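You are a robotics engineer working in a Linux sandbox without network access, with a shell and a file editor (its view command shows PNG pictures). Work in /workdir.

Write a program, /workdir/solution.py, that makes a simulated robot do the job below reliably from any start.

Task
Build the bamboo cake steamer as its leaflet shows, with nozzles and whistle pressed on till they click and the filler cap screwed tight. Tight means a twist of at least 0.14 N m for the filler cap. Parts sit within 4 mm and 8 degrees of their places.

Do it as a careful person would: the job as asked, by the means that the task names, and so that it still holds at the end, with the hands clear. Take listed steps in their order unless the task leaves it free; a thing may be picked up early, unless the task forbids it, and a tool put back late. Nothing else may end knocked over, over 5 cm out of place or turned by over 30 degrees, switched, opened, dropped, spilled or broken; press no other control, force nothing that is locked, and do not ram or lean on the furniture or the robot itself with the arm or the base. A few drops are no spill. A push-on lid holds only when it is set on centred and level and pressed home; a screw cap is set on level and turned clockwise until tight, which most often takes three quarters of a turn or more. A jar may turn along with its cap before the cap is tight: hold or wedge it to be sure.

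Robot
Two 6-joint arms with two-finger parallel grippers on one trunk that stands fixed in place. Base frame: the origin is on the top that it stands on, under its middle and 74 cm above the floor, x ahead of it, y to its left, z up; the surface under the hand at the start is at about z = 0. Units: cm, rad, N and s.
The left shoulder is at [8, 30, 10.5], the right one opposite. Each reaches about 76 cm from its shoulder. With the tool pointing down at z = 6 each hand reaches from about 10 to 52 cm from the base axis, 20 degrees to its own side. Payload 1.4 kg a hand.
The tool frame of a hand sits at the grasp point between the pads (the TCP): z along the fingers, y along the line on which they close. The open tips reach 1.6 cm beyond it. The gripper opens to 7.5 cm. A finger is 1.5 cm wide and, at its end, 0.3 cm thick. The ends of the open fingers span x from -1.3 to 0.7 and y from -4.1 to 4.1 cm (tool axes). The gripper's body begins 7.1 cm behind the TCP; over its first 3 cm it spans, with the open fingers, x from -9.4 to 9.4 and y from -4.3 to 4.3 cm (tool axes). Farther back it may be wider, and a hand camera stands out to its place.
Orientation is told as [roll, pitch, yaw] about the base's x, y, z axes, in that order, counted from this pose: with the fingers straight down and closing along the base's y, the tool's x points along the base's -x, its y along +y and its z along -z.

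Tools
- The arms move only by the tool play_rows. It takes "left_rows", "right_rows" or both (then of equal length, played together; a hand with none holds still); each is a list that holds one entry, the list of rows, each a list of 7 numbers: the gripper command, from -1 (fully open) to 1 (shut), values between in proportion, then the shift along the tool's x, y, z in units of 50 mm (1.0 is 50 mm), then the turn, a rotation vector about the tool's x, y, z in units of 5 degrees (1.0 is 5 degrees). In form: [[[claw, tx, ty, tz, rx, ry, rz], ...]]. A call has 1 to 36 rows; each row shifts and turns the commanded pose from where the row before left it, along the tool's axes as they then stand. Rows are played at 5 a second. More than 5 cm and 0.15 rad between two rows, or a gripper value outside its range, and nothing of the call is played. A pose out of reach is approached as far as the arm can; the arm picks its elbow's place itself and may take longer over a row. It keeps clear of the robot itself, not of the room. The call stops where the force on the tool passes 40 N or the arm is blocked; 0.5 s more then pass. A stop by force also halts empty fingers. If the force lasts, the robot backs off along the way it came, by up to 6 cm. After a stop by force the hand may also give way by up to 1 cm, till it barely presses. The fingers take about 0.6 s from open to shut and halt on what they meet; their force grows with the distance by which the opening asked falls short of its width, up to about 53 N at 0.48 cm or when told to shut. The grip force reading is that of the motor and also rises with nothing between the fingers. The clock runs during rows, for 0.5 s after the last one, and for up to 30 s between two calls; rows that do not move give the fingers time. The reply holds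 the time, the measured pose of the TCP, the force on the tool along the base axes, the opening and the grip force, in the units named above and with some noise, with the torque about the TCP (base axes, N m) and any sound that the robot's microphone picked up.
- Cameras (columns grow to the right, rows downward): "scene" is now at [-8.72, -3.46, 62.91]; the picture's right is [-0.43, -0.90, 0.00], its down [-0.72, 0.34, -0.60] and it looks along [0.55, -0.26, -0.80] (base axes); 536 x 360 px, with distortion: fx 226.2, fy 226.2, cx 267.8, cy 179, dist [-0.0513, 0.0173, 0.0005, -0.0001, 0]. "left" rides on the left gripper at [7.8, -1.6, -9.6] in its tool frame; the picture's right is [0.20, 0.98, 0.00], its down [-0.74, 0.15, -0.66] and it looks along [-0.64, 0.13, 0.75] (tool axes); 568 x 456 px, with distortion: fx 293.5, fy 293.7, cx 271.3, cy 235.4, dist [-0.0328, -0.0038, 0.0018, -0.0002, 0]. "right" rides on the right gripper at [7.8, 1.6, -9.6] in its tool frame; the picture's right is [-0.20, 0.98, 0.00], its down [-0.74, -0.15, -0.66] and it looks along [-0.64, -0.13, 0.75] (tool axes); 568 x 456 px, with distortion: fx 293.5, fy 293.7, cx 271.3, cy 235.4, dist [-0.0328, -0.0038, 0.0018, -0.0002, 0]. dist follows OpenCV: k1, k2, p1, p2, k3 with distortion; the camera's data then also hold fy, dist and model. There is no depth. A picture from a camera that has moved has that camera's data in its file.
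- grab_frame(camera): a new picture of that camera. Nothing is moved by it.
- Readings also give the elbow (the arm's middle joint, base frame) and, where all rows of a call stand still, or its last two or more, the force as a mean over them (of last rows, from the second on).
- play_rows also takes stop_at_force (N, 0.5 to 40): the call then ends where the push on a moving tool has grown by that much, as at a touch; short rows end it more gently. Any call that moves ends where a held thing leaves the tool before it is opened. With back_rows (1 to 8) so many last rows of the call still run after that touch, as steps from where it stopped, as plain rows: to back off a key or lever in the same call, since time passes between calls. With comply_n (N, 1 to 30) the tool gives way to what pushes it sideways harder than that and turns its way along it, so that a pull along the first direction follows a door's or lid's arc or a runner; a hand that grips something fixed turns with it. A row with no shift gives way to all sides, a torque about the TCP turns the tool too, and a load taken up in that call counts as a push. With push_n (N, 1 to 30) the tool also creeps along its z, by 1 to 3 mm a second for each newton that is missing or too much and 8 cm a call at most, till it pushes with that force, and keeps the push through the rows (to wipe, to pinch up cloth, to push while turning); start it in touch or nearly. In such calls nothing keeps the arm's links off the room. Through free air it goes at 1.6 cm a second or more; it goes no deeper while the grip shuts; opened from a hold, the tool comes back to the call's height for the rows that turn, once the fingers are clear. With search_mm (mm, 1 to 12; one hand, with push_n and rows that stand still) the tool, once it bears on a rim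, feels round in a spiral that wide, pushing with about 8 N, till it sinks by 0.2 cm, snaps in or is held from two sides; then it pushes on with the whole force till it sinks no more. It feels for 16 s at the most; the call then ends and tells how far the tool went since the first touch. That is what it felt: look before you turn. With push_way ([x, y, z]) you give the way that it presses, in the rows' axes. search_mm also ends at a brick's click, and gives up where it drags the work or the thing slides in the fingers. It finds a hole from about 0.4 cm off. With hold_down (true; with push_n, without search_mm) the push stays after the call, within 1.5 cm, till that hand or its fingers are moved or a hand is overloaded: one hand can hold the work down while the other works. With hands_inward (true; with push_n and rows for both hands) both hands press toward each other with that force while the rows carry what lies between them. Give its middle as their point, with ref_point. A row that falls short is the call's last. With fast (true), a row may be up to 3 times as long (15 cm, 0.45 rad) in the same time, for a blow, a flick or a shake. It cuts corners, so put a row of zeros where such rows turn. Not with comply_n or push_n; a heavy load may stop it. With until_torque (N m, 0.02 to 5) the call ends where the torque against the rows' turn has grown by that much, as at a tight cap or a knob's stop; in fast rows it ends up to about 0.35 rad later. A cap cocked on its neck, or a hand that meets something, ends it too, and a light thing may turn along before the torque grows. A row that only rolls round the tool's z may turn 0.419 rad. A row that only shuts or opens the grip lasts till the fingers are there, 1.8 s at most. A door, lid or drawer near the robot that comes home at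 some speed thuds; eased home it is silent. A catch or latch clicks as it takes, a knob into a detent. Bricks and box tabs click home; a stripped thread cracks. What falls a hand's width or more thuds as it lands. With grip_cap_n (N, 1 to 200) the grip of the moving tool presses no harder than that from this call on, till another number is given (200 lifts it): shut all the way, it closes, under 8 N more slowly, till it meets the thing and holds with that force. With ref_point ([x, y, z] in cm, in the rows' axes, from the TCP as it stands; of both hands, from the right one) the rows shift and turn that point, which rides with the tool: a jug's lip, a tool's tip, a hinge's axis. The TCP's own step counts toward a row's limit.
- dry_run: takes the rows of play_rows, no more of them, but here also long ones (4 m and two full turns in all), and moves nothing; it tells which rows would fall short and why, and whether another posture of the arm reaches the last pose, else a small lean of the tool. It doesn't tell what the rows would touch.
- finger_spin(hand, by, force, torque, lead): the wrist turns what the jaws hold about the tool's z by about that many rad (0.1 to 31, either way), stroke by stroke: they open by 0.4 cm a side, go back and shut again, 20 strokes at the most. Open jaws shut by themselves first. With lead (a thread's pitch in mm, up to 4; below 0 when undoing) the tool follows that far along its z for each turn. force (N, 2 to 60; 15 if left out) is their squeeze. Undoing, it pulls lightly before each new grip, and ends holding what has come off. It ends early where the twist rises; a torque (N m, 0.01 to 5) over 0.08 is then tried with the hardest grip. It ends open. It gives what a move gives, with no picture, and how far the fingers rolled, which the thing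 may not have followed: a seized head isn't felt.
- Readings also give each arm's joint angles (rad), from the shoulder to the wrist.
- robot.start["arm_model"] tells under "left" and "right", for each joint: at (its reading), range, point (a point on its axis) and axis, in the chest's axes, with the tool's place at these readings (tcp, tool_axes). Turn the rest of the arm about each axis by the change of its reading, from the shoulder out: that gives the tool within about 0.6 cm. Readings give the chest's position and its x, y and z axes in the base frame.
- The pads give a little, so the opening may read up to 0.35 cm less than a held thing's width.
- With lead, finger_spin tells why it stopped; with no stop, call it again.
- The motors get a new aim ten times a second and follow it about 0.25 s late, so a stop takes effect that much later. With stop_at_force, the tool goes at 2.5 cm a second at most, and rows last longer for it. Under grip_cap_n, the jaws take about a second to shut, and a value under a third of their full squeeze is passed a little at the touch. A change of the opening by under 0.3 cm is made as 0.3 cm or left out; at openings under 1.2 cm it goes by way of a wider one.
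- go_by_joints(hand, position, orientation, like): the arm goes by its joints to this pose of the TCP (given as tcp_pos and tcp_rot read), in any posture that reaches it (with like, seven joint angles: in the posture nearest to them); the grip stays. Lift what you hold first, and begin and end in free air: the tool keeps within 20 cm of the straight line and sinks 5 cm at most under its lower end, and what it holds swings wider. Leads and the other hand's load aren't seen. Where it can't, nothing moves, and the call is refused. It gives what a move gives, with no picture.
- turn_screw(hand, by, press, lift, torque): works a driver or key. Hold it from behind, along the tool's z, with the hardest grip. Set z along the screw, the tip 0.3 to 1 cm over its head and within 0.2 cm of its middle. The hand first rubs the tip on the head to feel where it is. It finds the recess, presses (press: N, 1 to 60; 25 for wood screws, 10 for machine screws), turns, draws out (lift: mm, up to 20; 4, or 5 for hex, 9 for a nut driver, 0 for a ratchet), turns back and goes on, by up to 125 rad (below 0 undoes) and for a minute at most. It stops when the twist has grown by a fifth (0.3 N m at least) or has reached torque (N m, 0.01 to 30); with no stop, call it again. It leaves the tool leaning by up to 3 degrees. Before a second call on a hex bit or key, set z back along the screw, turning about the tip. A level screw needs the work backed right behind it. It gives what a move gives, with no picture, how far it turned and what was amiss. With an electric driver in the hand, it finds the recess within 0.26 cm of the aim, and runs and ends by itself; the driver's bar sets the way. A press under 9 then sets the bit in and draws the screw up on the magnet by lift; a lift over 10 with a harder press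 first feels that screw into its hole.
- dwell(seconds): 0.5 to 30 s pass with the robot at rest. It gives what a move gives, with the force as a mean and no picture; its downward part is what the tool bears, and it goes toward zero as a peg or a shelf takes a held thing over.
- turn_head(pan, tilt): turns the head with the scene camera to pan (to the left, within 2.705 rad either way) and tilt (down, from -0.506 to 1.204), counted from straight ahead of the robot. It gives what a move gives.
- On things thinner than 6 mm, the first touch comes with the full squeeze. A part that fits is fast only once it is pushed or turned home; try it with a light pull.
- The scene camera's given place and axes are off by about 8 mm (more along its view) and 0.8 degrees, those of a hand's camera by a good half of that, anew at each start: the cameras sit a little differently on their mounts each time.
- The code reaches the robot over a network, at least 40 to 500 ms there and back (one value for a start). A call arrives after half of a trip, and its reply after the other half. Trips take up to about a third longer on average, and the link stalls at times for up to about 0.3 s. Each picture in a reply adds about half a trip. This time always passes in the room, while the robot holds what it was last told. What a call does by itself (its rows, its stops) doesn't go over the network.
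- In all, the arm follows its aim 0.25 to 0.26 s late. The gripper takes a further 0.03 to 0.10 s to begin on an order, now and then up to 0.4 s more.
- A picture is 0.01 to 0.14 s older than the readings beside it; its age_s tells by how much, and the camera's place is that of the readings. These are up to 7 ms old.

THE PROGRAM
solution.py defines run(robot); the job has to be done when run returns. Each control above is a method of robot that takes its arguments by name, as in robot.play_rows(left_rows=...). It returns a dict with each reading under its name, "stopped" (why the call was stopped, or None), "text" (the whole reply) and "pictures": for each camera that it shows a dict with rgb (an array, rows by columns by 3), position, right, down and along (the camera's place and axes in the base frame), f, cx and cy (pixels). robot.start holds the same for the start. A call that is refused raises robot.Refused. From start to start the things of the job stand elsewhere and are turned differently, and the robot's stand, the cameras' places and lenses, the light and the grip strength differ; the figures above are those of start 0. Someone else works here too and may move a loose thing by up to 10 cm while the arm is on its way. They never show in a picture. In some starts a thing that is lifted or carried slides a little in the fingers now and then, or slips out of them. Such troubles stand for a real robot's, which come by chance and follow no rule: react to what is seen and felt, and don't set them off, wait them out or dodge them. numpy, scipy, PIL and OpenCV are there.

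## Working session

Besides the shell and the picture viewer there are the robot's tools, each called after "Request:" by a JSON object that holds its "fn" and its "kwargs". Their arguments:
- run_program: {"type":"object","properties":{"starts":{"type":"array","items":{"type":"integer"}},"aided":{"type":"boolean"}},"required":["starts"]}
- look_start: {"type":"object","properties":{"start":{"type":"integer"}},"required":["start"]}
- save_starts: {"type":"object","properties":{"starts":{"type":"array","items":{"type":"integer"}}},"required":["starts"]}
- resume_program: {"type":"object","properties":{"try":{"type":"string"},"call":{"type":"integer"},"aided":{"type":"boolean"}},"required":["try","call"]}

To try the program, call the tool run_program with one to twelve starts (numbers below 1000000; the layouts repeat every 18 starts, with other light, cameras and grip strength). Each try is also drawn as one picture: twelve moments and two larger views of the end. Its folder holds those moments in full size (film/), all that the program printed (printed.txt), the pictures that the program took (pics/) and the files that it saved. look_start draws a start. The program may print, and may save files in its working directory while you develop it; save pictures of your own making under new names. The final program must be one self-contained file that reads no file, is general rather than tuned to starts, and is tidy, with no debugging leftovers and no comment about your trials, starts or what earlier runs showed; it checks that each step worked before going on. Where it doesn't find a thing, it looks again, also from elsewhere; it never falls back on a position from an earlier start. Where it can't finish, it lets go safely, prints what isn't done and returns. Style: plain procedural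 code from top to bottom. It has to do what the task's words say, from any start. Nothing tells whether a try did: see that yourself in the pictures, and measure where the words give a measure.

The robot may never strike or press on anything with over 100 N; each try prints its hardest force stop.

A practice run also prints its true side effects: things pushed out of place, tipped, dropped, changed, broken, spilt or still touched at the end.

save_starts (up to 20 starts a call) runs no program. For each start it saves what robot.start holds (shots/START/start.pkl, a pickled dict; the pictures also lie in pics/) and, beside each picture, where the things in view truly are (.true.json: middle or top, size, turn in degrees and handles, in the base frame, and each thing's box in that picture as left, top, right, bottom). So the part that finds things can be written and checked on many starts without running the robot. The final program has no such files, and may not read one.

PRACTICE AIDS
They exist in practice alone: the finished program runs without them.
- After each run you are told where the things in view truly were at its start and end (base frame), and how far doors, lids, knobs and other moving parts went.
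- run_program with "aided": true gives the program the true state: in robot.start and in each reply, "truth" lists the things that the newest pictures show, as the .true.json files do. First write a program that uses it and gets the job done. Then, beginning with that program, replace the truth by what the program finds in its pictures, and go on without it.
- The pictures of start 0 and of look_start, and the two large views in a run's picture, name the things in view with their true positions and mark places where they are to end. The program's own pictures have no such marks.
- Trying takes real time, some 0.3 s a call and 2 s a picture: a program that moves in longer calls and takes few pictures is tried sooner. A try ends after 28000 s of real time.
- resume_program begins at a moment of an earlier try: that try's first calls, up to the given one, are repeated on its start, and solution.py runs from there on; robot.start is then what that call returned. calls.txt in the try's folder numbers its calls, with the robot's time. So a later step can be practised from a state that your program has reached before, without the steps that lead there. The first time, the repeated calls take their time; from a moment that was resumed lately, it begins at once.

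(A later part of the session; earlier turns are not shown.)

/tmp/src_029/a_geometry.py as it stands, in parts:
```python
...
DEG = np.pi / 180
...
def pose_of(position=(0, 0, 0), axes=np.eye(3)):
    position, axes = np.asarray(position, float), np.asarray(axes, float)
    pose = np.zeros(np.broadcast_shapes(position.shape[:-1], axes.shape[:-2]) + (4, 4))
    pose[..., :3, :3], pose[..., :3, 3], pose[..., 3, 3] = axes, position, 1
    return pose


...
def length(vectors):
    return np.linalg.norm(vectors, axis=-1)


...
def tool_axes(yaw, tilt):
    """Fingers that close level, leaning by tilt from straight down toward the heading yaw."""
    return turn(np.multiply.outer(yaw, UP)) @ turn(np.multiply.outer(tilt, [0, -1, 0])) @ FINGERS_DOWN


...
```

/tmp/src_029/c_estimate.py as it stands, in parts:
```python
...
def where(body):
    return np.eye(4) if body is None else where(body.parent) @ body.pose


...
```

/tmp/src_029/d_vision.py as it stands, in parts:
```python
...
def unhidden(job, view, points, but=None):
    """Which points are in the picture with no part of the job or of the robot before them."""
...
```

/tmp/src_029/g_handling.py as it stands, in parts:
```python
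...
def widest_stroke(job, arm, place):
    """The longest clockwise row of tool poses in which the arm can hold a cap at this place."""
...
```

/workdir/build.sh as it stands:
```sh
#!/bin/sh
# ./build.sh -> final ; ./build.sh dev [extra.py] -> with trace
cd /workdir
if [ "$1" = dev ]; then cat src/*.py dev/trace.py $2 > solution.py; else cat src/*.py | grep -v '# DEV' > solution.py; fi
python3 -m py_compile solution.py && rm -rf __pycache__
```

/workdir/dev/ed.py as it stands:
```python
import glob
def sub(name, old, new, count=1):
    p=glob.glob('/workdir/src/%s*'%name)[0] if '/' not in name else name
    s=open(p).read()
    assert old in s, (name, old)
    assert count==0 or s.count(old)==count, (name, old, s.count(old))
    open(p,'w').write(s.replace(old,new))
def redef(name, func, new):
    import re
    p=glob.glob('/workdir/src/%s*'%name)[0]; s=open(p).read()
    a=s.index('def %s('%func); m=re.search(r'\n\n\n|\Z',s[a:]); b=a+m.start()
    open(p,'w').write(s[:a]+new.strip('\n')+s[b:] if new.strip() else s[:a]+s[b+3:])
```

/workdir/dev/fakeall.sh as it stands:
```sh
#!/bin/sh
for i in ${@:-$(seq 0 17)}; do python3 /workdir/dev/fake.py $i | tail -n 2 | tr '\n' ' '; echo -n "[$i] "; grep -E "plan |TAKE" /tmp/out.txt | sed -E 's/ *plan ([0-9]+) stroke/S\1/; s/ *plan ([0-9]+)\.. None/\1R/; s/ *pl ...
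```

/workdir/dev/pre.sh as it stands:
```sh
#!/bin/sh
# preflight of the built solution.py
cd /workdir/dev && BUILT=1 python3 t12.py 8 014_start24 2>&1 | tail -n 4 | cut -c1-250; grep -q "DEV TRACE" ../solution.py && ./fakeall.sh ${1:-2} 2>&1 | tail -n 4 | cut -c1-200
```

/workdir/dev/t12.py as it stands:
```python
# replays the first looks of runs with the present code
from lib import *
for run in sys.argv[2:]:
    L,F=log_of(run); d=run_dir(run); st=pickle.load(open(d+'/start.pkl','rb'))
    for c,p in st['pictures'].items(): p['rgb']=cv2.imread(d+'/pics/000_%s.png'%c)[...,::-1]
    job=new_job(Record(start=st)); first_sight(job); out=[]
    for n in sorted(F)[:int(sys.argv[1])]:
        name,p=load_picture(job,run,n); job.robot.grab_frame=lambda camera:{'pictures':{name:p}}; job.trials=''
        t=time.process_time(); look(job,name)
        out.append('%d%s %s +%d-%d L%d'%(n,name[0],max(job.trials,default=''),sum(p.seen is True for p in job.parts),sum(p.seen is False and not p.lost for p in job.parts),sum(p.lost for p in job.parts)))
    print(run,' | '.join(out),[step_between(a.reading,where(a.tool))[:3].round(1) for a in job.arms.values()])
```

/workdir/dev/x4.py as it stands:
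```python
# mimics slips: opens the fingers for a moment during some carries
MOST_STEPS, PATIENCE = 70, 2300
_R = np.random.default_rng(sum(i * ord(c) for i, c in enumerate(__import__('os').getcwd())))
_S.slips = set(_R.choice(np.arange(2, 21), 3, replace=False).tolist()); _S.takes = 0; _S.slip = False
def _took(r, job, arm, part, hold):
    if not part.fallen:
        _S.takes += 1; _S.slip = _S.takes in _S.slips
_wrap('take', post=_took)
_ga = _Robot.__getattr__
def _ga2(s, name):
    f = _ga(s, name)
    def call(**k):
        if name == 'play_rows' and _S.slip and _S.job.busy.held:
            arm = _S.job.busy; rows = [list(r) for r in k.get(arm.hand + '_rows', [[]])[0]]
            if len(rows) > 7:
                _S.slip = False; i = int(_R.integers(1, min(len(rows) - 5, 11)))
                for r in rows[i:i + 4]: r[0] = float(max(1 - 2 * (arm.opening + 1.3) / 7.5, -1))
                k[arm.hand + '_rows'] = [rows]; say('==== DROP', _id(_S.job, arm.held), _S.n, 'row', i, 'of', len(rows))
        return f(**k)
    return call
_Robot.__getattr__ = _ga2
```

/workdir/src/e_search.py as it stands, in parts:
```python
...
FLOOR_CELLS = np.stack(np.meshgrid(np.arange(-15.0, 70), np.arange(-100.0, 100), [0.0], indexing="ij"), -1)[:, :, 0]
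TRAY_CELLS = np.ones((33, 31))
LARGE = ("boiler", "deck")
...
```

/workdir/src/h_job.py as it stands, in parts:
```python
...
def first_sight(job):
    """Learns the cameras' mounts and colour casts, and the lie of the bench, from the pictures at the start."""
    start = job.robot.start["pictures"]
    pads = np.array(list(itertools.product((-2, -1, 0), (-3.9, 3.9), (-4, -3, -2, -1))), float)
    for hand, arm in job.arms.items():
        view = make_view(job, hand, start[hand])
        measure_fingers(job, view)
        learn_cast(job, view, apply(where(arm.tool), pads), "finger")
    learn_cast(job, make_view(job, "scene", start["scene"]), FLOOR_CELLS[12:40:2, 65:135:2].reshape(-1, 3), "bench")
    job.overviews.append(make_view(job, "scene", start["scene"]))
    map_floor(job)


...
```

Request:
{"fn": "run_program", "kwargs": {"starts": [129,130,131,132,133,134], "aided": true}}

```text
start 129: the program ran to its end; ended at 189 s after 80 calls; force stops 0; side effects: none; picture: runs/030_start129/film.png
truly, at the start (base frame, cm): steamer boiler middle [31.7, 12.3, 4.0], turned 92.0 degrees; steam deck middle [24.5, 44.4, 2.6], turned -94.0 degrees; sieve cup middle [32.3, -9.2, 2.0], turned -90.0 degrees; bamboo tube middle [40.3, 54.1, 3.5], turned -94.0 degrees; tube stopper middle [40.3, -9.2, 2.0], turned -90.0 degrees; sieve cup middle [32.3, -16.4, 2.0], turned -90.0 degrees; bamboo tube middle [39.7, 46.9, 3.5], turned -94.0 degrees; tube stopper middle [40.3, -16.4, 2.0], turned -90.0 degrees; sieve cup middle [32.3, -23.6, 2.0], turned -90.0 degrees; bamboo tube middle [39.2, 39.7, 3.5], turned -94.0 degrees; tube stopper middle [40.3, -23.6, 2.0], turned -90.0 degrees; sieve cup middle [32.3, -30.8, 2.0], turned -90.0 degrees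; bamboo tube middle [45.1, 10.2, 3.1], turned -165.0 degrees; tube stopper middle [40.3, -30.8, 2.0], turned -90.0 degrees; push rod middle [48.1, -28.0, 4.5], turned -90.0 degrees; steam nozzle middle [18.9, -6.1, 1.6], turned 72.0 degrees
truly, at the end (base frame, cm): steamer boiler middle [31.7, 12.3, 4.0], turned 92.0 degrees; steam deck middle [31.7, 12.3, 9.4], turned -88.0 degrees; sieve cup middle [32.3, -9.2, 2.0], turned -90.0 degrees; bamboo tube middle [40.2, 54.0, 3.5], turned -94.0 degrees; tube stopper middle [40.3, -9.2, 2.0], turned -90.0 degrees; sieve cup middle [32.3, -16.4, 2.0], turned -90.0 degrees; bamboo tube middle [39.7, 46.8, 3.5], turned -94.0 degrees; tube stopper middle [40.3, -16.4, 2.0], turned -90.0 degrees; sieve cup middle [32.3, -23.6, 2.0], turned -90.0 degrees; bamboo tube middle [39.2, 39.7, 3.5], turned -94.0 degrees; tube stopper middle [40.3, -23.6, 2.0], turned -90.0 degrees; sieve cup middle [32.3, -30.8, 2.0], turned -90.0 degrees; bamboo tube middle [45.1, 10.2, 3.1], turned -165.0 degrees; tube stopper middle [40.3, -30.8, 2.0], turned -90.0 degrees; push rod middle [48.1, -28.0, 4.5], turned -90.0 degrees; steam nozzle middle [18.9, -6.1, 1.6], turned 72.0 degrees
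Setback: the deck has slipped out of the fingers
The steamer is built.

start 130: the program ran to its end; ended at 193 s after 86 calls; force stops 0; side effects: none; picture: runs/030_start130/film.png
truly, at the start (base frame, cm): steamer boiler middle [32.1, 6.0, 4.0], turned 149.0 degrees; steam deck middle [22.1, 42.8, 2.6], turned -92.0 degrees; sieve cup middle [27.3, -14.2, 2.0], turned -90.0 degrees; bamboo tube middle [37.4, 53.2, 3.5], turned -92.0 degrees; tube stopper middle [35.3, -14.2, 2.0], turned -90.0 degrees; sieve cup middle [9.8, -15.1, 1.6], turned -8.0 degrees; bamboo tube middle [37.2, 46.0, 3.5], turned -92.0 degrees; tube stopper middle [35.3, -21.4, 2.0], turned -90.0 degrees; sieve cup middle [27.6, -27.2, 2.0], turned 82.0 degrees; bamboo tube middle [37.0, 38.8, 3.5], turned -92.0 degrees; tube stopper middle [35.3, -28.6, 2.0], turned -90.0 degrees; sieve cup middle [27.3, -35.8, 2.0], turned -90.0 degrees; bamboo tube middle [40.8, 33.2, 3.5], turned -82.0 degrees; tube stopper middle [35.3, -35.8, 2.0], turned -90.0 degrees; push rod middle [43.1, -33.0, 4.5], turned -90.0 degrees; steam nozzle middle [24.1, -20.8, 2.0], turned 29.0 degrees
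truly, at the end (base frame, cm): steamer boiler middle [32.1, 6.0, 4.0], turned 149.0 degrees; steam deck middle [32.2, 5.9, 9.4], turned -31.0 degrees; sieve cup middle [27.3, -14.2, 2.0], turned -90.0 degrees; bamboo tube middle [37.4, 53.2, 3.5], turned -92.0 degrees; tube stopper middle [35.3, -14.2, 2.0], turned -90.0 degrees; sieve cup middle [9.8, -15.1, 1.6], turned -8.0 degrees; bamboo tube middle [37.2, 46.0, 3.5], turned -92.0 degrees; tube stopper middle [35.3, -21.4, 2.0], turned -90.0 degrees; sieve cup middle [27.6, -27.2, 2.0], turned 82.0 degrees; bamboo tube middle [37.0, 38.8, 3.5], turned -92.0 degrees; tube stopper middle [35.3, -28.6, 2.0], turned -90.0 degrees; sieve cup middle [27.3, -35.8, 2.0], turned -90.0 degrees; bamboo tube middle [40.8, 33.2, 3.5], turned -82.0 degrees; tube stopper middle [35.3, -35.8, 2.0], turned -90.0 degrees; push rod middle [43.1, -33.0, 4.5], turned -90.0 degrees; steam nozzle middle [24.1, -20.8, 2.0], turned 29.0 degrees
Setback: the deck has slipped out of the fingers
The steamer is built.

start 131: the program ran to its end; ended at 184 s after 77 calls; force stops 0; side effects: none; picture: runs/030_start131/film.png
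truly, at the start (base frame, cm): steamer boiler middle [33.9, 15.9, 4.0], turned -92.0 degrees; steam deck middle [26.6, 48.8, 2.6], turned -83.0 degrees; sieve cup middle [11.9, -7.2, 1.6], turned -101.0 degrees; tube stopper middle [40.3, -4.2, 2.0], turned -90.0 degrees; sieve cup middle [31.0, -15.7, 2.0], turned 103.0 degrees; bamboo tube middle [41.0, 54.3, 3.5], turned -83.0 degrees; tube stopper middle [40.3, -11.4, 2.0], turned -90.0 degrees; sieve cup middle [17.6, -18.5, 1.6], turned 110.0 degrees; bamboo tube middle [41.9, 47.2, 3.5], turned -83.0 degrees; tube stopper middle [40.3, -18.6, 2.0], turned -90.0 degrees; sieve cup middle [32.3, -25.8, 2.0], turned -90.0 degrees; bamboo tube middle [50.6, 16.0, 3.1], turned 108.0 degrees; tube stopper middle [40.3, -25.8, 2.0], turned -90.0 degrees; push rod middle [48.1, -23.0, 4.5], turned -90.0 degrees; steam nozzle middle [31.9, -8.3, 2.0], turned -79.0 degrees; steam nozzle middle [24.1, -8.4, 2.0], turned -77.0 degrees
truly, at the end (base frame, cm): steamer boiler middle [33.9, 15.9, 4.0], turned -92.0 degrees; steam deck middle [33.9, 16.0, 9.4], turned -92.0 degrees; sieve cup middle [11.9, -7.2, 1.6], turned -101.0 degrees; bamboo tube middle [40.1, 61.5, 3.5], turned -83.0 degrees; tube stopper middle [40.3, -4.2, 2.0], turned -90.0 degrees; sieve cup middle [31.0, -15.7, 2.0], turned 103.0 degrees; bamboo tube middle [41.0, 54.4, 3.5], turned -83.0 degrees; tube stopper middle [40.3, -11.4, 2.0], turned -90.0 degrees; sieve cup middle [17.6, -18.5, 1.6], turned 110.0 degrees; bamboo tube middle [42.7, 46.9, 3.5], turned -79.0 degrees; tube stopper middle [40.3, -18.6, 2.0], turned -90.0 degrees; sieve cup middle [32.3, -25.8, 2.0], turned -90.0 degrees; bamboo tube middle [50.6, 16.0, 3.1], turned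 108.0 degrees; tube stopper middle [40.3, -25.8, 2.0], turned -90.0 degrees; push rod middle [48.1, -23.0, 4.5], turned -90.0 degrees; steam nozzle middle [31.9, -8.3, 2.0], turned -79.0 degrees
Setback: the deck has slipped out of the fingers
The steamer is built.

start 132: the program ran to its end; ended at 192 s after 87 calls; force stops 0; side effects: none; picture: runs/030_start132/film.png
truly, at the start (base frame, cm): steamer boiler middle [27.4, 11.1, 4.0], turned 152.0 degrees; steam deck middle [24.3, 46.9, 2.6], turned -92.0 degrees; sieve cup middle [32.4, -12.6, 2.0], turned 136.0 degrees; bamboo tube middle [39.7, 57.1, 3.5], turned -92.0 degrees; tube stopper middle [40.3, -9.2, 2.0], turned -90.0 degrees; sieve cup middle [10.1, -13.9, 1.6], turned -10.0 degrees; bamboo tube middle [39.5, 49.9, 3.5], turned -92.0 degrees; tube stopper middle [40.3, -16.4, 2.0], turned -90.0 degrees; sieve cup middle [17.4, -12.9, 1.6], turned -168.0 degrees; bamboo tube middle [39.2, 42.7, 3.5], turned -92.0 degrees; tube stopper middle [40.3, -23.6, 2.0], turned -90.0 degrees; sieve cup middle [32.3, -30.8, 2.0], turned -90.0 degrees; bamboo tube middle [48.0, 24.5, 3.1], turned -38.0 degrees; tube stopper middle [40.3, -30.8, 2.0], turned -90.0 degrees; push rod middle [48.1, -28.0, 4.5], turned -90.0 degrees; steam nozzle middle [30.7, -22.2, 2.0], turned 92.0 degrees
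truly, at the end (base frame, cm): steamer boiler middle [27.4, 11.1, 4.0], turned 152.0 degrees; steam deck middle [27.3, 11.1, 9.4], turned -28.0 degrees; sieve cup middle [32.4, -12.6, 2.0], turned 136.0 degrees; bamboo tube middle [39.7, 57.1, 3.5], turned -92.0 degrees; tube stopper middle [40.3, -9.2, 2.0], turned -90.0 degrees; sieve cup middle [10.1, -13.9, 1.6], turned -10.0 degrees; bamboo tube middle [39.5, 49.9, 3.5], turned -92.0 degrees; tube stopper middle [40.3, -16.4, 2.0], turned -90.0 degrees; sieve cup middle [17.4, -12.9, 1.6], turned -168.0 degrees; bamboo tube middle [39.2, 42.7, 3.5], turned -92.0 degrees; tube stopper middle [40.3, -23.6, 2.0], turned -90.0 degrees; sieve cup middle [32.3, -30.8, 2.0], turned -90.0 degrees; bamboo tube middle [48.0, 24.5, 3.1], turned -38.0 degrees; tube stopper middle [40.3, -30.8, 2.0], turned -90.0 degrees; push rod middle [48.1, -28.0, 4.5], turned -90.0 degrees; steam nozzle middle [30.7, -22.2, 2.0], turned 92.0 degrees
Setback: the deck has slipped out of the fingers
The steamer is built.

start 133: the program ran to its end; ended at 337 s after 134 calls; force stops 0; side effects: none; picture: runs/030_start133/film.png
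truly, at the start (base frame, cm): steamer boiler middle [29.8, -24.2, 4.0], turned -9.0 degrees; steam deck middle [26.7, 5.2, 2.6], turned -83.0 degrees; sieve cup middle [28.4, -46.9, 2.0], turned 95.0 degrees; bamboo tube middle [40.2, 17.8, 3.5], turned -83.0 degrees; tube stopper middle [40.3, -49.2, 2.0], turned -90.0 degrees; sieve cup middle [9.1, -47.7, 1.6], turned -161.0 degrees; bamboo tube middle [41.1, 10.6, 3.5], turned -83.0 degrees; tube stopper middle [40.3, -56.4, 2.0], turned -90.0 degrees; sieve cup middle [16.8, -68.7, 1.6], turned -169.0 degrees; bamboo tube middle [42.0, 3.5, 3.5], turned -83.0 degrees; tube stopper middle [40.3, -63.6, 2.0], turned -90.0 degrees; sieve cup middle [32.3, -70.8, 2.0], turned -90.0 degrees; bamboo tube middle [39.5, -4.1, 3.5], turned 123.0 degrees; tube stopper middle [40.3, -70.8, 2.0], turned -90.0 degrees; push rod middle [48.1, -68.0, 4.5], turned -90.0 degrees; steam nozzle middle [21.8, -50.4, 2.0], turned -30.0 degrees
truly, at the end (base frame, cm): steamer boiler middle [29.8, -24.2, 4.0], turned -9.0 degrees; steam deck middle [29.8, -24.1, 9.4], turned 170.0 degrees; sieve cup middle [28.4, -46.9, 2.0], turned 95.0 degrees; bamboo tube middle [40.2, 17.8, 3.5], turned -83.0 degrees; tube stopper middle [40.3, -49.2, 2.0], turned -90.0 degrees; sieve cup middle [9.1, -47.7, 1.6], turned -161.0 degrees; bamboo tube middle [41.1, 10.6, 3.5], turned -83.0 degrees; tube stopper middle [40.3, -56.4, 2.0], turned -90.0 degrees; sieve cup middle [16.8, -68.7, 1.6], turned -169.0 degrees; bamboo tube middle [42.0, 3.5, 3.5], turned -83.0 degrees; tube stopper middle [40.3, -63.6, 2.0], turned -90.0 degrees; bamboo tube middle [40.5, -2.4, 3.5], turned 112.0 degrees; tube stopper middle [40.3, -70.8, 2.0],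 turned -90.0 degrees; push rod middle [48.1, -68.0, 4.5], turned -90.0 degrees; steam nozzle middle [21.8, -50.4, 2.0], turned -30.0 degrees; steam nozzle middle [27.4, -59.3, 2.0], turned 115.0 degrees
Setback: the deck has slipped out of the fingers
The steamer is built.

start 134: the program ran to its end; ended at 246 s after 109 calls; force stops 0; side effects: none; picture: runs/030_start134/film.png
truly, at the start (base frame, cm): steamer boiler middle [31.9, -20.3, 4.0], turned -173.0 degrees; steam deck middle [29.1, 14.5, 2.6], turned -84.0 degrees; sieve cup middle [28.1, -39.3, 2.0], turned -122.0 degrees; bamboo tube middle [43.0, 26.7, 3.5], turned -84.0 degrees; tube stopper middle [40.3, -39.2, 2.0], turned -90.0 degrees; sieve cup middle [32.3, -46.4, 2.0], turned -90.0 degrees; bamboo tube middle [43.7, 19.5, 3.5], turned -84.0 degrees; tube stopper middle [40.3, -46.4, 2.0], turned -90.0 degrees; sieve cup middle [25.5, -55.2, 2.0], turned -1.0 degrees; bamboo tube middle [44.4, 12.4, 3.5], turned -84.0 degrees; tube stopper middle [40.3, -53.6, 2.0], turned -90.0 degrees; sieve cup middle [32.3, -60.8, 2.0], turned -90.0 degrees; bamboo tube middle [45.1, 5.2, 3.5], turned -84.0 degrees; tube stopper middle [40.3, -60.8, 2.0], turned -90.0 degrees; push rod middle [48.1, -58.0, 4.5], turned -90.0 degrees; steam nozzle middle [31.3, -51.6, 2.0], turned -98.0 degrees
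truly, at the end (base frame, cm): steamer boiler middle [31.9, -20.3, 4.0], turned -173.0 degrees; steam deck middle [31.9, -20.3, 9.4], turned -173.0 degrees; sieve cup middle [28.1, -39.3, 2.0], turned -122.0 degrees; bamboo tube middle [43.0, 26.7, 3.5], turned -84.0 degrees; tube stopper middle [40.3, -39.2, 2.0], turned -90.0 degrees; sieve cup middle [32.3, -46.4, 2.0], turned -90.0 degrees; bamboo tube middle [43.7, 19.5, 3.5], turned -84.0 degrees; tube stopper middle [40.3, -46.4, 2.0], turned -90.0 degrees; sieve cup middle [25.5, -55.2, 2.0], turned -1.0 degrees; bamboo tube middle [44.4, 12.4, 3.5], turned -84.0 degrees; tube stopper middle [40.3, -53.6, 2.0], turned -90.0 degrees; sieve cup middle [32.3, -60.8, 2.0], turned -90.0 degrees; bamboo tube middle [45.1, 5.2, 3.5], turned -84.0 degrees; tube stopper middle [40.3, -60.8, 2.0], turned -90.0 degrees; push rod middle [48.1, -58.0, 4.5], turned -90.0 degrees; steam nozzle middle [31.3, -51.6, 2.0], turned -98.0 degrees
Setback: the deck has slipped out of the fingers
The steamer is built.
```

```bash
cd /workdir && for s in 129 130 131 132 133 134; do echo "-- $s"; grep -E "DROP|TAKE|HUNT|[+?]dec1" runs/030_start$s/out.txt | sed -E 's/(#[0-9]+ LOOK [a-z]+).* ([+?]dec1:[-0-9]+(\([^)]*\))?).*(lost.*)/\1 \2 \4/' | tail -n +3 | cut -c1-150; done
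```

```text
-- 129
  ==== DROP dec1 51 row 7 of 28
#57 LOOK scene +dec1:9(25.72 41.85 0.47 y-93 l0.3) lost: []
 TAKE left dec1 (25.72 41.85 0.47 y-93 l0.3) grip (26.73 41.56 4.42 y47 l160.3)
-- 130
HUNT: unseen right boiler
 TAKE left dec1 (21.44 43.25 0.41 y-91 l0.0) grip (22.37 43.38 4.36 y-31 l160.0)
  ==== DROP dec1 57 row 12 of 32
#63 LOOK scene +dec1:7(30.21 29.63 1.49 y-52 l3.4) lost: []
 TAKE left dec1 (30.21 29.63 1.49 y-52 l3.4) grip (30.96 30.78 5.41 y-52 l161.9)
-- 131
  ==== DROP dec1 50 row 13 of 29
#56 LOOK scene +dec1:1(31.75 38.09 4.83 y-88 l19.5) lost: []
 TAKE left dec1 (31.75 38.09 4.83 y-88 l19.5) grip (32.88 39.55 8.53 y-39 l153.5)
-- 132
HUNT: unseen right boiler
 TAKE left dec1 (24.47 47.69 0.41 y-93 l0.0) grip (25.41 47.80 4.36 y-33 l160.0)
  ==== DROP dec1 57 row 17 of 30
#63 LOOK scene +dec1:11(30.12 31.65 1.12 y-37 l5.0) lost: []
 TAKE left dec1 (30.12 31.65 1.12 y-37 l5.0) grip (30.54 32.45 5.15 y-37 l161.8)
-- 133
HUNT: unseen left boiler
HUNT: unseen right boiler
HUNT: unseen right boiler
HUNT cup16
HUNT cup20
 TAKE right dec1 (26.02 6.40 0.42 y-82 l0.0) grip (27.20 6.25 4.36 y88 l160.0)
  ==== DROP dec1 106 row 24 of 36
#113 LOOK scene +dec1:12(27.01 -9.58 5.62 y-129 l23.4) lost: []
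 TAKE right dec1 (27.01 -9.58 5.62 y-129 l23.4) grip (28.24 -9.20 9.60 y98 l169.7)
-- 134
HUNT: unseen left boiler
HUNT noz15
HUNT noz19
 TAKE right dec1 (27.94 15.11 0.41 y-84 l0.0) grip (29.10 14.85 4.33 y86 l155.0)
  ==== DROP dec1 80 row 24 of 32
#86 LOOK scene +dec1:13(31.71 -16.36 8.21 y-160 l0.2) lost: []
 TAKE right dec1 (31.71 -16.36 8.21 y-160 l0.2) grip (32.04 -17.69 12.18 y70 l165.2)
```

```bash
cd /workdir; grep -c "unseen right" runs/029*/out.txt | tr '\n' ' ' | sed 's/runs.029_start//g; s/.out.txt//g'; echo; grep -E "LOOK|unseen|^HUNT" runs/030_start133/out.txt | head -32 | sed -E 's/\([^)]*\)//g' | cut -c1-200
```

```text
109:1 111:0 112:2 113:0 114:2 115:1 116:0 117:0 118:0 121:2 122:0 124:0 
#9 LOOK scene +dec1:12 +boi0:23 +tub5:33 +tub9:28 +tub13:28 +tub17:27 +sto6:17 ?sto10:-100 +cap2:26 ?noz7:-100 ?rod3:-16 ?cup8:-8 ?whi4:-1 lost: ['rod3', 'whi4', 'noz7', 'cup8', 'sto10', 'noz11', 'cup
#12 LOOK scene dec1:68/3 boi0:90/1 tub17:83/0 tub9:85/0 ?sto10:-100 ?noz7:-100 ?rod3:-17 ?cup8:-32 ?whi4:-4 lost: ['rod3', 'whi4', 'noz7', 'cup8', 'sto10', 'noz11', 'cup12', 'sto14', 'noz15', 'cup16',
#17 LOOK left rec[0, np.float64, np.float64, np.float64, np.float64, np.float64] ?sto10:-100 ?noz7:-100 ?rod3:-100 ?cup8:-31 ?whi4:-25 lost: ['rod3', 'whi4', 'noz7', 'cup8', 'sto10', 'noz11', 'cup12',
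#20 LOOK left rec[0, np.float64, np.float64, np.float64] ?sto10:-100 ?noz7:-100 ?rod3:-100 ?cup8:-30 ?whi4:-19 lost: ['rod3', 'whi4', 'noz7', 'cup8', 'sto10', 'noz11', 'cup12', 'sto14', 'noz15', 'cup1
#23 LOOK left rec[0, np.float64, np.float64] ?sto10:-100 +noz7:2 ?noz11:-22 ?rod3:-100 +cup8:20 ?cup12:-24 ?whi4:-22 lost: ['rod3', 'whi4', 'sto10', 'noz11', 'cup12', 'sto14', 'noz15', 'cup16', 'sto18
#26 LOOK left rec[0, np.float64] ?sto10:-100 ?noz11:-100 ?rod3:-100 ?cup12:-26 ?whi4:-7 lost: ['rod3', 'whi4', 'sto10', 'noz11', 'cup12', 'sto14', 'noz15', 'cup16', 'sto18', 'noz19', 'cup20']
HUNT: unseen left boiler
#30 LOOK scene dec1:68/1 boi0:92/2 cup8:63/1 tub5:88/0 tub13:84/0 tub17:83/0 tub9:85/0 sto6:63/0 cap2:76/0 +sto10:15 ?sto14:-13 ?noz11:-100 +rod3:11 ?cup12:-17 +whi4:9 lost: ['noz11', 'cup12', 'sto14'
#34 LOOK left rec[0, np.float64] ?sto14:-100 ?noz11:-100 ?cup12:-22 lost: ['noz11', 'cup12', 'sto14', 'noz15', 'cup16', 'sto18', 'noz19', 'cup20']
HUNT: unseen left boiler
#36 LOOK left rec[0, np.float64] ?sto14:-100 ?noz11:-100 ?cup12:-21 lost: ['noz11', 'cup12', 'sto14', 'noz15', 'cup16', 'sto18', 'noz19', 'cup20']
#42 LOOK right rec[0, np.float64, np.float64, np.float64, np.float64] +sto14:16 ?sto18:-32 +noz11:22 +noz15:22 ?noz19:-23 +cup12:19 ?cup16:-34 lost: ['cup16', 'sto18', 'noz19', 'cup20']
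#45 LOOK right rec[0, np.float64, np.float64, np.float64, np.float64, np.float64, np.float64, np.float64] +sto18:20 ?noz19:-100 ?cup16:-33 lost: ['cup16', 'noz19', 'cup20']
#48 LOOK right rec[0, np.float64] ?noz19:-100 ?cup16:-33 lost: ['cup16', 'noz19', 'cup20']
HUNT: unseen right boiler
#51 LOOK scene dec1:69/1 boi0:92/2 cup8:62/0 tub5:88/0 tub13:84/0 tub17:83/0 tub9:85/0 sto6:63/0 sto10:60/0 cap2:76/0 rod3:51/0 whi4:43/0 ?noz19:-100 ?cup16:-15 lost: ['cup16', 'noz19', 'cup20']
#54 LOOK right rec[0, np.float64] ?noz19:-100 ?cup16:-32 lost: ['cup16', 'noz19', 'cup20']
HUNT: unseen right boiler
#57 LOOK right rec[0, np.float64, np.float64, np.float64, np.float64] ?noz19:-100 ?cup16:-21 lost: ['cup16', 'noz19', 'cup20']
#59 LOOK right rec[0, np.float64, np.float64, np.float64, np.float64] ?noz19:-25 ?cup16:-20 lost: ['cup16', 'noz19', 'cup20']
HUNT cup16
 #62 LOOK scene dec1:68/1 boi0:92/1 cup8:64/0 tub5:89/0 tub13:84/0 tub17:83/0 tub9:85/0 sto6:62/0 sto10:63/0 sto14:59/0 cap2:76/0 rod3:52/0 whi4:43/0 ?noz19:-100 ?cup16:-14 lost: ['cup16', 'noz19', 'c
 #65 LOOK right cap2:75/0 sto10:78/1 whi4:65/0 rod3:68/2 ?noz19:-100 ?cup16:-32 lost: ['cup16', 'noz19', 'cup20']
 #68 LOOK right cap2:65/0 ?noz19:-100 ?cup16:-30 lost: ['cup16', 'noz19', 'cup20']
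 #71 LOOK right ?noz19:-100 ?cup16:-100 lost: ['cup16', 'noz19', 'cup20']
 #74 LOOK right cup12:60/0 sto14:75/0 sto18:76/0 noz11:73/0 noz15:77/0 +noz19:2 +cup16:10 ?cup20:-41 lost: ['cup20']
HUNT cup20
 #77 LOOK scene dec1:68/1 boi0:92/1 cup8:64/0 tub5:88/0 tub13:84/0 tub17:83/0 tub9:86/0 sto6:63/0 sto10:61/0 sto14:57/0 cap2:76/0 rod3:52/0 whi4:43/0 ?cup20:-16 lost: ['cup20']
 #80 LOOK right cap2:75/0 sto10:77/0 whi4:64/0 rod3:68/1 ?cup20:-31 lost: ['cup20']
 #83 LOOK right boi0:94/4 tub5:59/4 ?cup20:-34 lost: ['cup20']
 #86 LOOK right cup16:70/0 cup12:69/1 sto10:78/0 sto14:75/0 noz11:78/0 noz15:77/0 noz19:56/0 rod3:58/0 ?cup20:-52 lost: ['cup20']
 #89 LOOK right ?cup20:-100 lost: ['cup20']
```

```bash
cd /workdir && rm -rf /tmp/src_030 && cp -r src /tmp/src_030 && ./build.sh && awk 'length>120{print FNR": "length}' solution.py && wc solution.py && python3 - <<'E'
import ast,collections
src=open('/workdir/solution.py').read(); t=ast.parse(src)
loads=collections.Counter(n.id for n in ast.walk(t) if isinstance(n,ast.Name) and isinstance(n.ctx,ast.Load))
tops=[n.name for n in t.body if isinstance(n,(ast.FunctionDef,ast.ClassDef))]+[x.id for n in t.body if isinstance(n,ast.Assign) for g in n.targets for x in ast.walk(g) if isinstance(x,ast.Name)]
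print('unused top',[n for n in tops if not loads[n]])
for f in t.body:
    if isinstance(f,ast.FunctionDef):
        l={n.id for n in ast.walk(f) if isinstance(n,ast.Name) and isinstance(n.ctx,ast.Load)}
        s={n.id for n in ast.walk(f) if isinstance(n,ast.Name) and isinstance(n.ctx,ast.Store)}|{a.arg for a in f.args.args}
        if s-l-{'_'}: print(f.name,'unused',s-l-{'_'})
at=collections.Counter(n.attr for n in ast.walk(t) if isinstance(n,ast.Attribute) and isinstance(n.ctx,ast.Load))
kw={k.arg for n in ast.walk(t) if isinstance(n,ast.Call) and getattr(n.func,'id','')=='Record' for k in n.keywords}|{n.attr for n in ast.walk(t) if isinstance(n,ast.Attribute) and isinstance(n.ctx,ast.Store)}
print('unused attrs',[k for k in kw if not at[k]])
print('no doc',[f.name for f in t.body if isinstance(f,ast.FunctionDef) and not ast.get_docstring(f) and f.end_lineno-f.lineno>3])
E
```

```text
1343: 121
1751: 126
1860: 123
1861: 125
1900: 122
 2061 12587 97733 solution.py
unused top []
unused attrs []
no doc ['pose_of', 'shape', 'behind_block', 'add_body', 'new_job', 'project', 'behind_arms', 'search_all', 'note', 'load_balls', 'rest_pose', 'taking_costs', 'set_upright', 'free_seats', 'move_aside', 'next_step', 'build', 'run']
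```

```bash
cd /workdir && diff -r src /tmp/src_030 && awk 'length>120{print FILENAME":"FNR": "$0}' src/*.py
```

```text
src/f_motion.py:239:     return pose_of(arm.foot.pose[:3, 3] + (reach * np.cos(swing), reach * np.sin(swing), 27), tool_axes(swing, 35 * DEG))
src/g_handling.py:347:     arm = max(job.arms.values(), key=lambda arm: len(widest_stroke(job, arm, where(job.deck) @ neck)) + 6 * (arm is job.busy))
src/h_job.py:78:     home = where(job.boiler)[:3, 3] if part.kind in ("tube", *LARGE) else FLOOR_CELLS[job.floor.tray_of["stopper"]].mean(0)
src/h_job.py:79:     odds = np.where(unhidden(job, overview, spots), 1.0, 6.0) + np.minimum(np.sum(length(spots[:, None] - hints) < 4, 1), 20)
src/h_job.py:118:     level = [cv2.distanceTransform(cells.astype(np.uint8), cv2.DIST_L2, 5) for cells in (job.floor.bare, job.floor.trays)]
```

```bash
cd /workdir/dev && cat > /tmp/e11.py <<'E'
exec(open('/workdir/dev/ed.py').read())
import re
sub('f_','''    return pose_of(arm.foot.pose[:3, 3] + (reach * np.cos(swing), reach * np.sin(swing), 27), tool_axes(swing, 35 * DEG))
''','''    place = arm.foot.pose[:3, 3] + (reach * np.cos(swing), reach * np.sin(swing), 27)
    return pose_of(place, tool_axes(swing, 35 * DEG))
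''')
sub('g_','''    arm = max(job.arms.values(), key=lambda arm: len(widest_stroke(job, arm, where(job.deck) @ neck)) + 6 * (arm is job.busy))
    stroke = widest_stroke(job, arm, where(job.deck) @ neck)
''','''    strokes = [(arm, widest_stroke(job, arm, where(job.deck) @ neck)) for arm in job.arms.values()]
    arm, stroke = max(strokes, key=lambda entry: len(entry[1]) + 6 * (entry[0] is job.busy))
''')
sub('h_','''    home = where(job.boiler)[:3, 3] if part.kind in ("tube", *LARGE) else FLOOR_CELLS[job.floor.tray_of["stopper"]].mean(0)
    odds = np.where(unhidden(job, overview, spots), 1.0, 6.0) + np.minimum(np.sum(length(spots[:, None] - hints) < 4, 1), 20)
''','''    tray = FLOOR_CELLS[job.floor.tray_of["stopper"]].mean(0)
    home = where(job.boiler)[:3, 3] if part.kind in ("tube", *LARGE) else tray
    odds = np.where(unhidden(job, overview, spots), 1.0, 6.0)
    odds += np.minimum(np.sum(length(spots[:, None] - hints) < 4, 1), 20)
''')
sub('h_','''    level = [cv2.distanceTransform(cells.astype(np.uint8), cv2.DIST_L2, 5) for cells in (job.floor.bare, job.floor.trays)]
''','''    level = [cv2.distanceTransform(np.uint8(cells), cv2.DIST_L2, 5) for cells in (job.floor.bare, job.floor.trays)]
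''')
sub('h_','''FLOOR_CELLS[12:40:2, 65:135:2].reshape(-1, 3), "bench")''','''NEAR_BENCH, "bench")''')
sub('e_','''TRAY_CELLS =''','''NEAR_BENCH = FLOOR_CELLS[12:40:2, 65:135:2].reshape(-1, 3)
TRAY_CELLS =''')
def doc(f,name,text):
    p=glob.glob('/workdir/src/%s*'%f)[0]; s=open(p).read()
    s,n=re.subn(r'(def %s\(.*\):\n)'%name,lambda m:m[1]+'    """%s"""\n'%text,s); assert n==1,name
    open(p,'w').write(s)
doc('b_','behind_block','Which of the rays from these points run into a convex piece.')
doc('c_','new_job','All that is known of the robot and the parts; at first every part is lost.')
doc('d_','project','The pixels at which the view shows these points.')
doc('d_','behind_arms','Which points the arms hide from the eye.')
doc('e_','search_all','Searches a view for all the lost parts, first for those that are hardest to mistake.')
doc('f_','note','Takes in the readings of a reply.')
doc('f_','load_balls',"Balls (x, y, z, radius) that cover a held part, in the tool's frame.")
doc('f_','rest_pose',"Where a hand waits: high up and, as far as the wall allows, swung out of the head's view.")
doc('g_','taking_costs','How badly these holds suit for picking a part up.')
doc('g_','set_upright','Turns a fallen part that is held toward upright and sets it down.')
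doc('h_','free_seats','The empty seats for a kind of part: each is a pose on another part, its base.')
doc('h_','move_aside','Sets a part down where there is more room round it.')
doc('h_','next_step','Finds what is lost, stands up what has fallen, and does the next thing that the leaflet asks for.')
doc('h_','build','Goes on step by step till the steamer is built or nothing helps any more.')
E
python3 /tmp/e11.py; cd ..; awk 'length>120{print FILENAME":"FNR}' src/*.py; ./build.sh dev; dev/pre.sh 11; ./build.sh dev dev/x4.py
```

```text
014_start24 4s  +21-0 L0 | 6l 3.0 +3-0 L0 | 8l 4.0 +4-0 L0 | 10l 0.9 +3-0 L0 | 12l 2.0 +3-0 L0 | 14l 2.0 +3-0 L0 | 17r 0 +0-0 L0 | 19r 0 +0-0 L0 [array([-1. ,  0.3, -0.8]), array([0., 0., 0.])]
The steamer is built. [11] 14:lde 1:rwh 5:rca S184:lno 4:lno 4:lno 8:rno 1:rro 1:lcu 0:lcu 0:lcu 3:rcu 1:ltu 0:ltu 0:ltu 0:ltu 0:lst 2:lst 9R:rst 1:lst 9R:rst 1:lst 
```

```bash
cd /workdir && ./build.sh && grep -c "DEV\|truth\|open(" solution.py; md5sum solution.py; cp solution.py /tmp/final_031.py; rm -rf /tmp/src_031; cp -r src /tmp/src_031; dev/pre.sh
```

```text
0
045e392d470d9124e12a7f6d16b30fd2  solution.py
014_start24 4s  +21-0 L0 | 6l  +3-0 L0 | 8l  +4-0 L0 | 10l  +3-0 L0 | 12l  +3-0 L0 | 14l  +3-0 L0 | 17r  +0-0 L0 | 19r  +0-0 L0 [array([-1. ,  0.3, -0.8]), array([0., 0., 0.])]
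```

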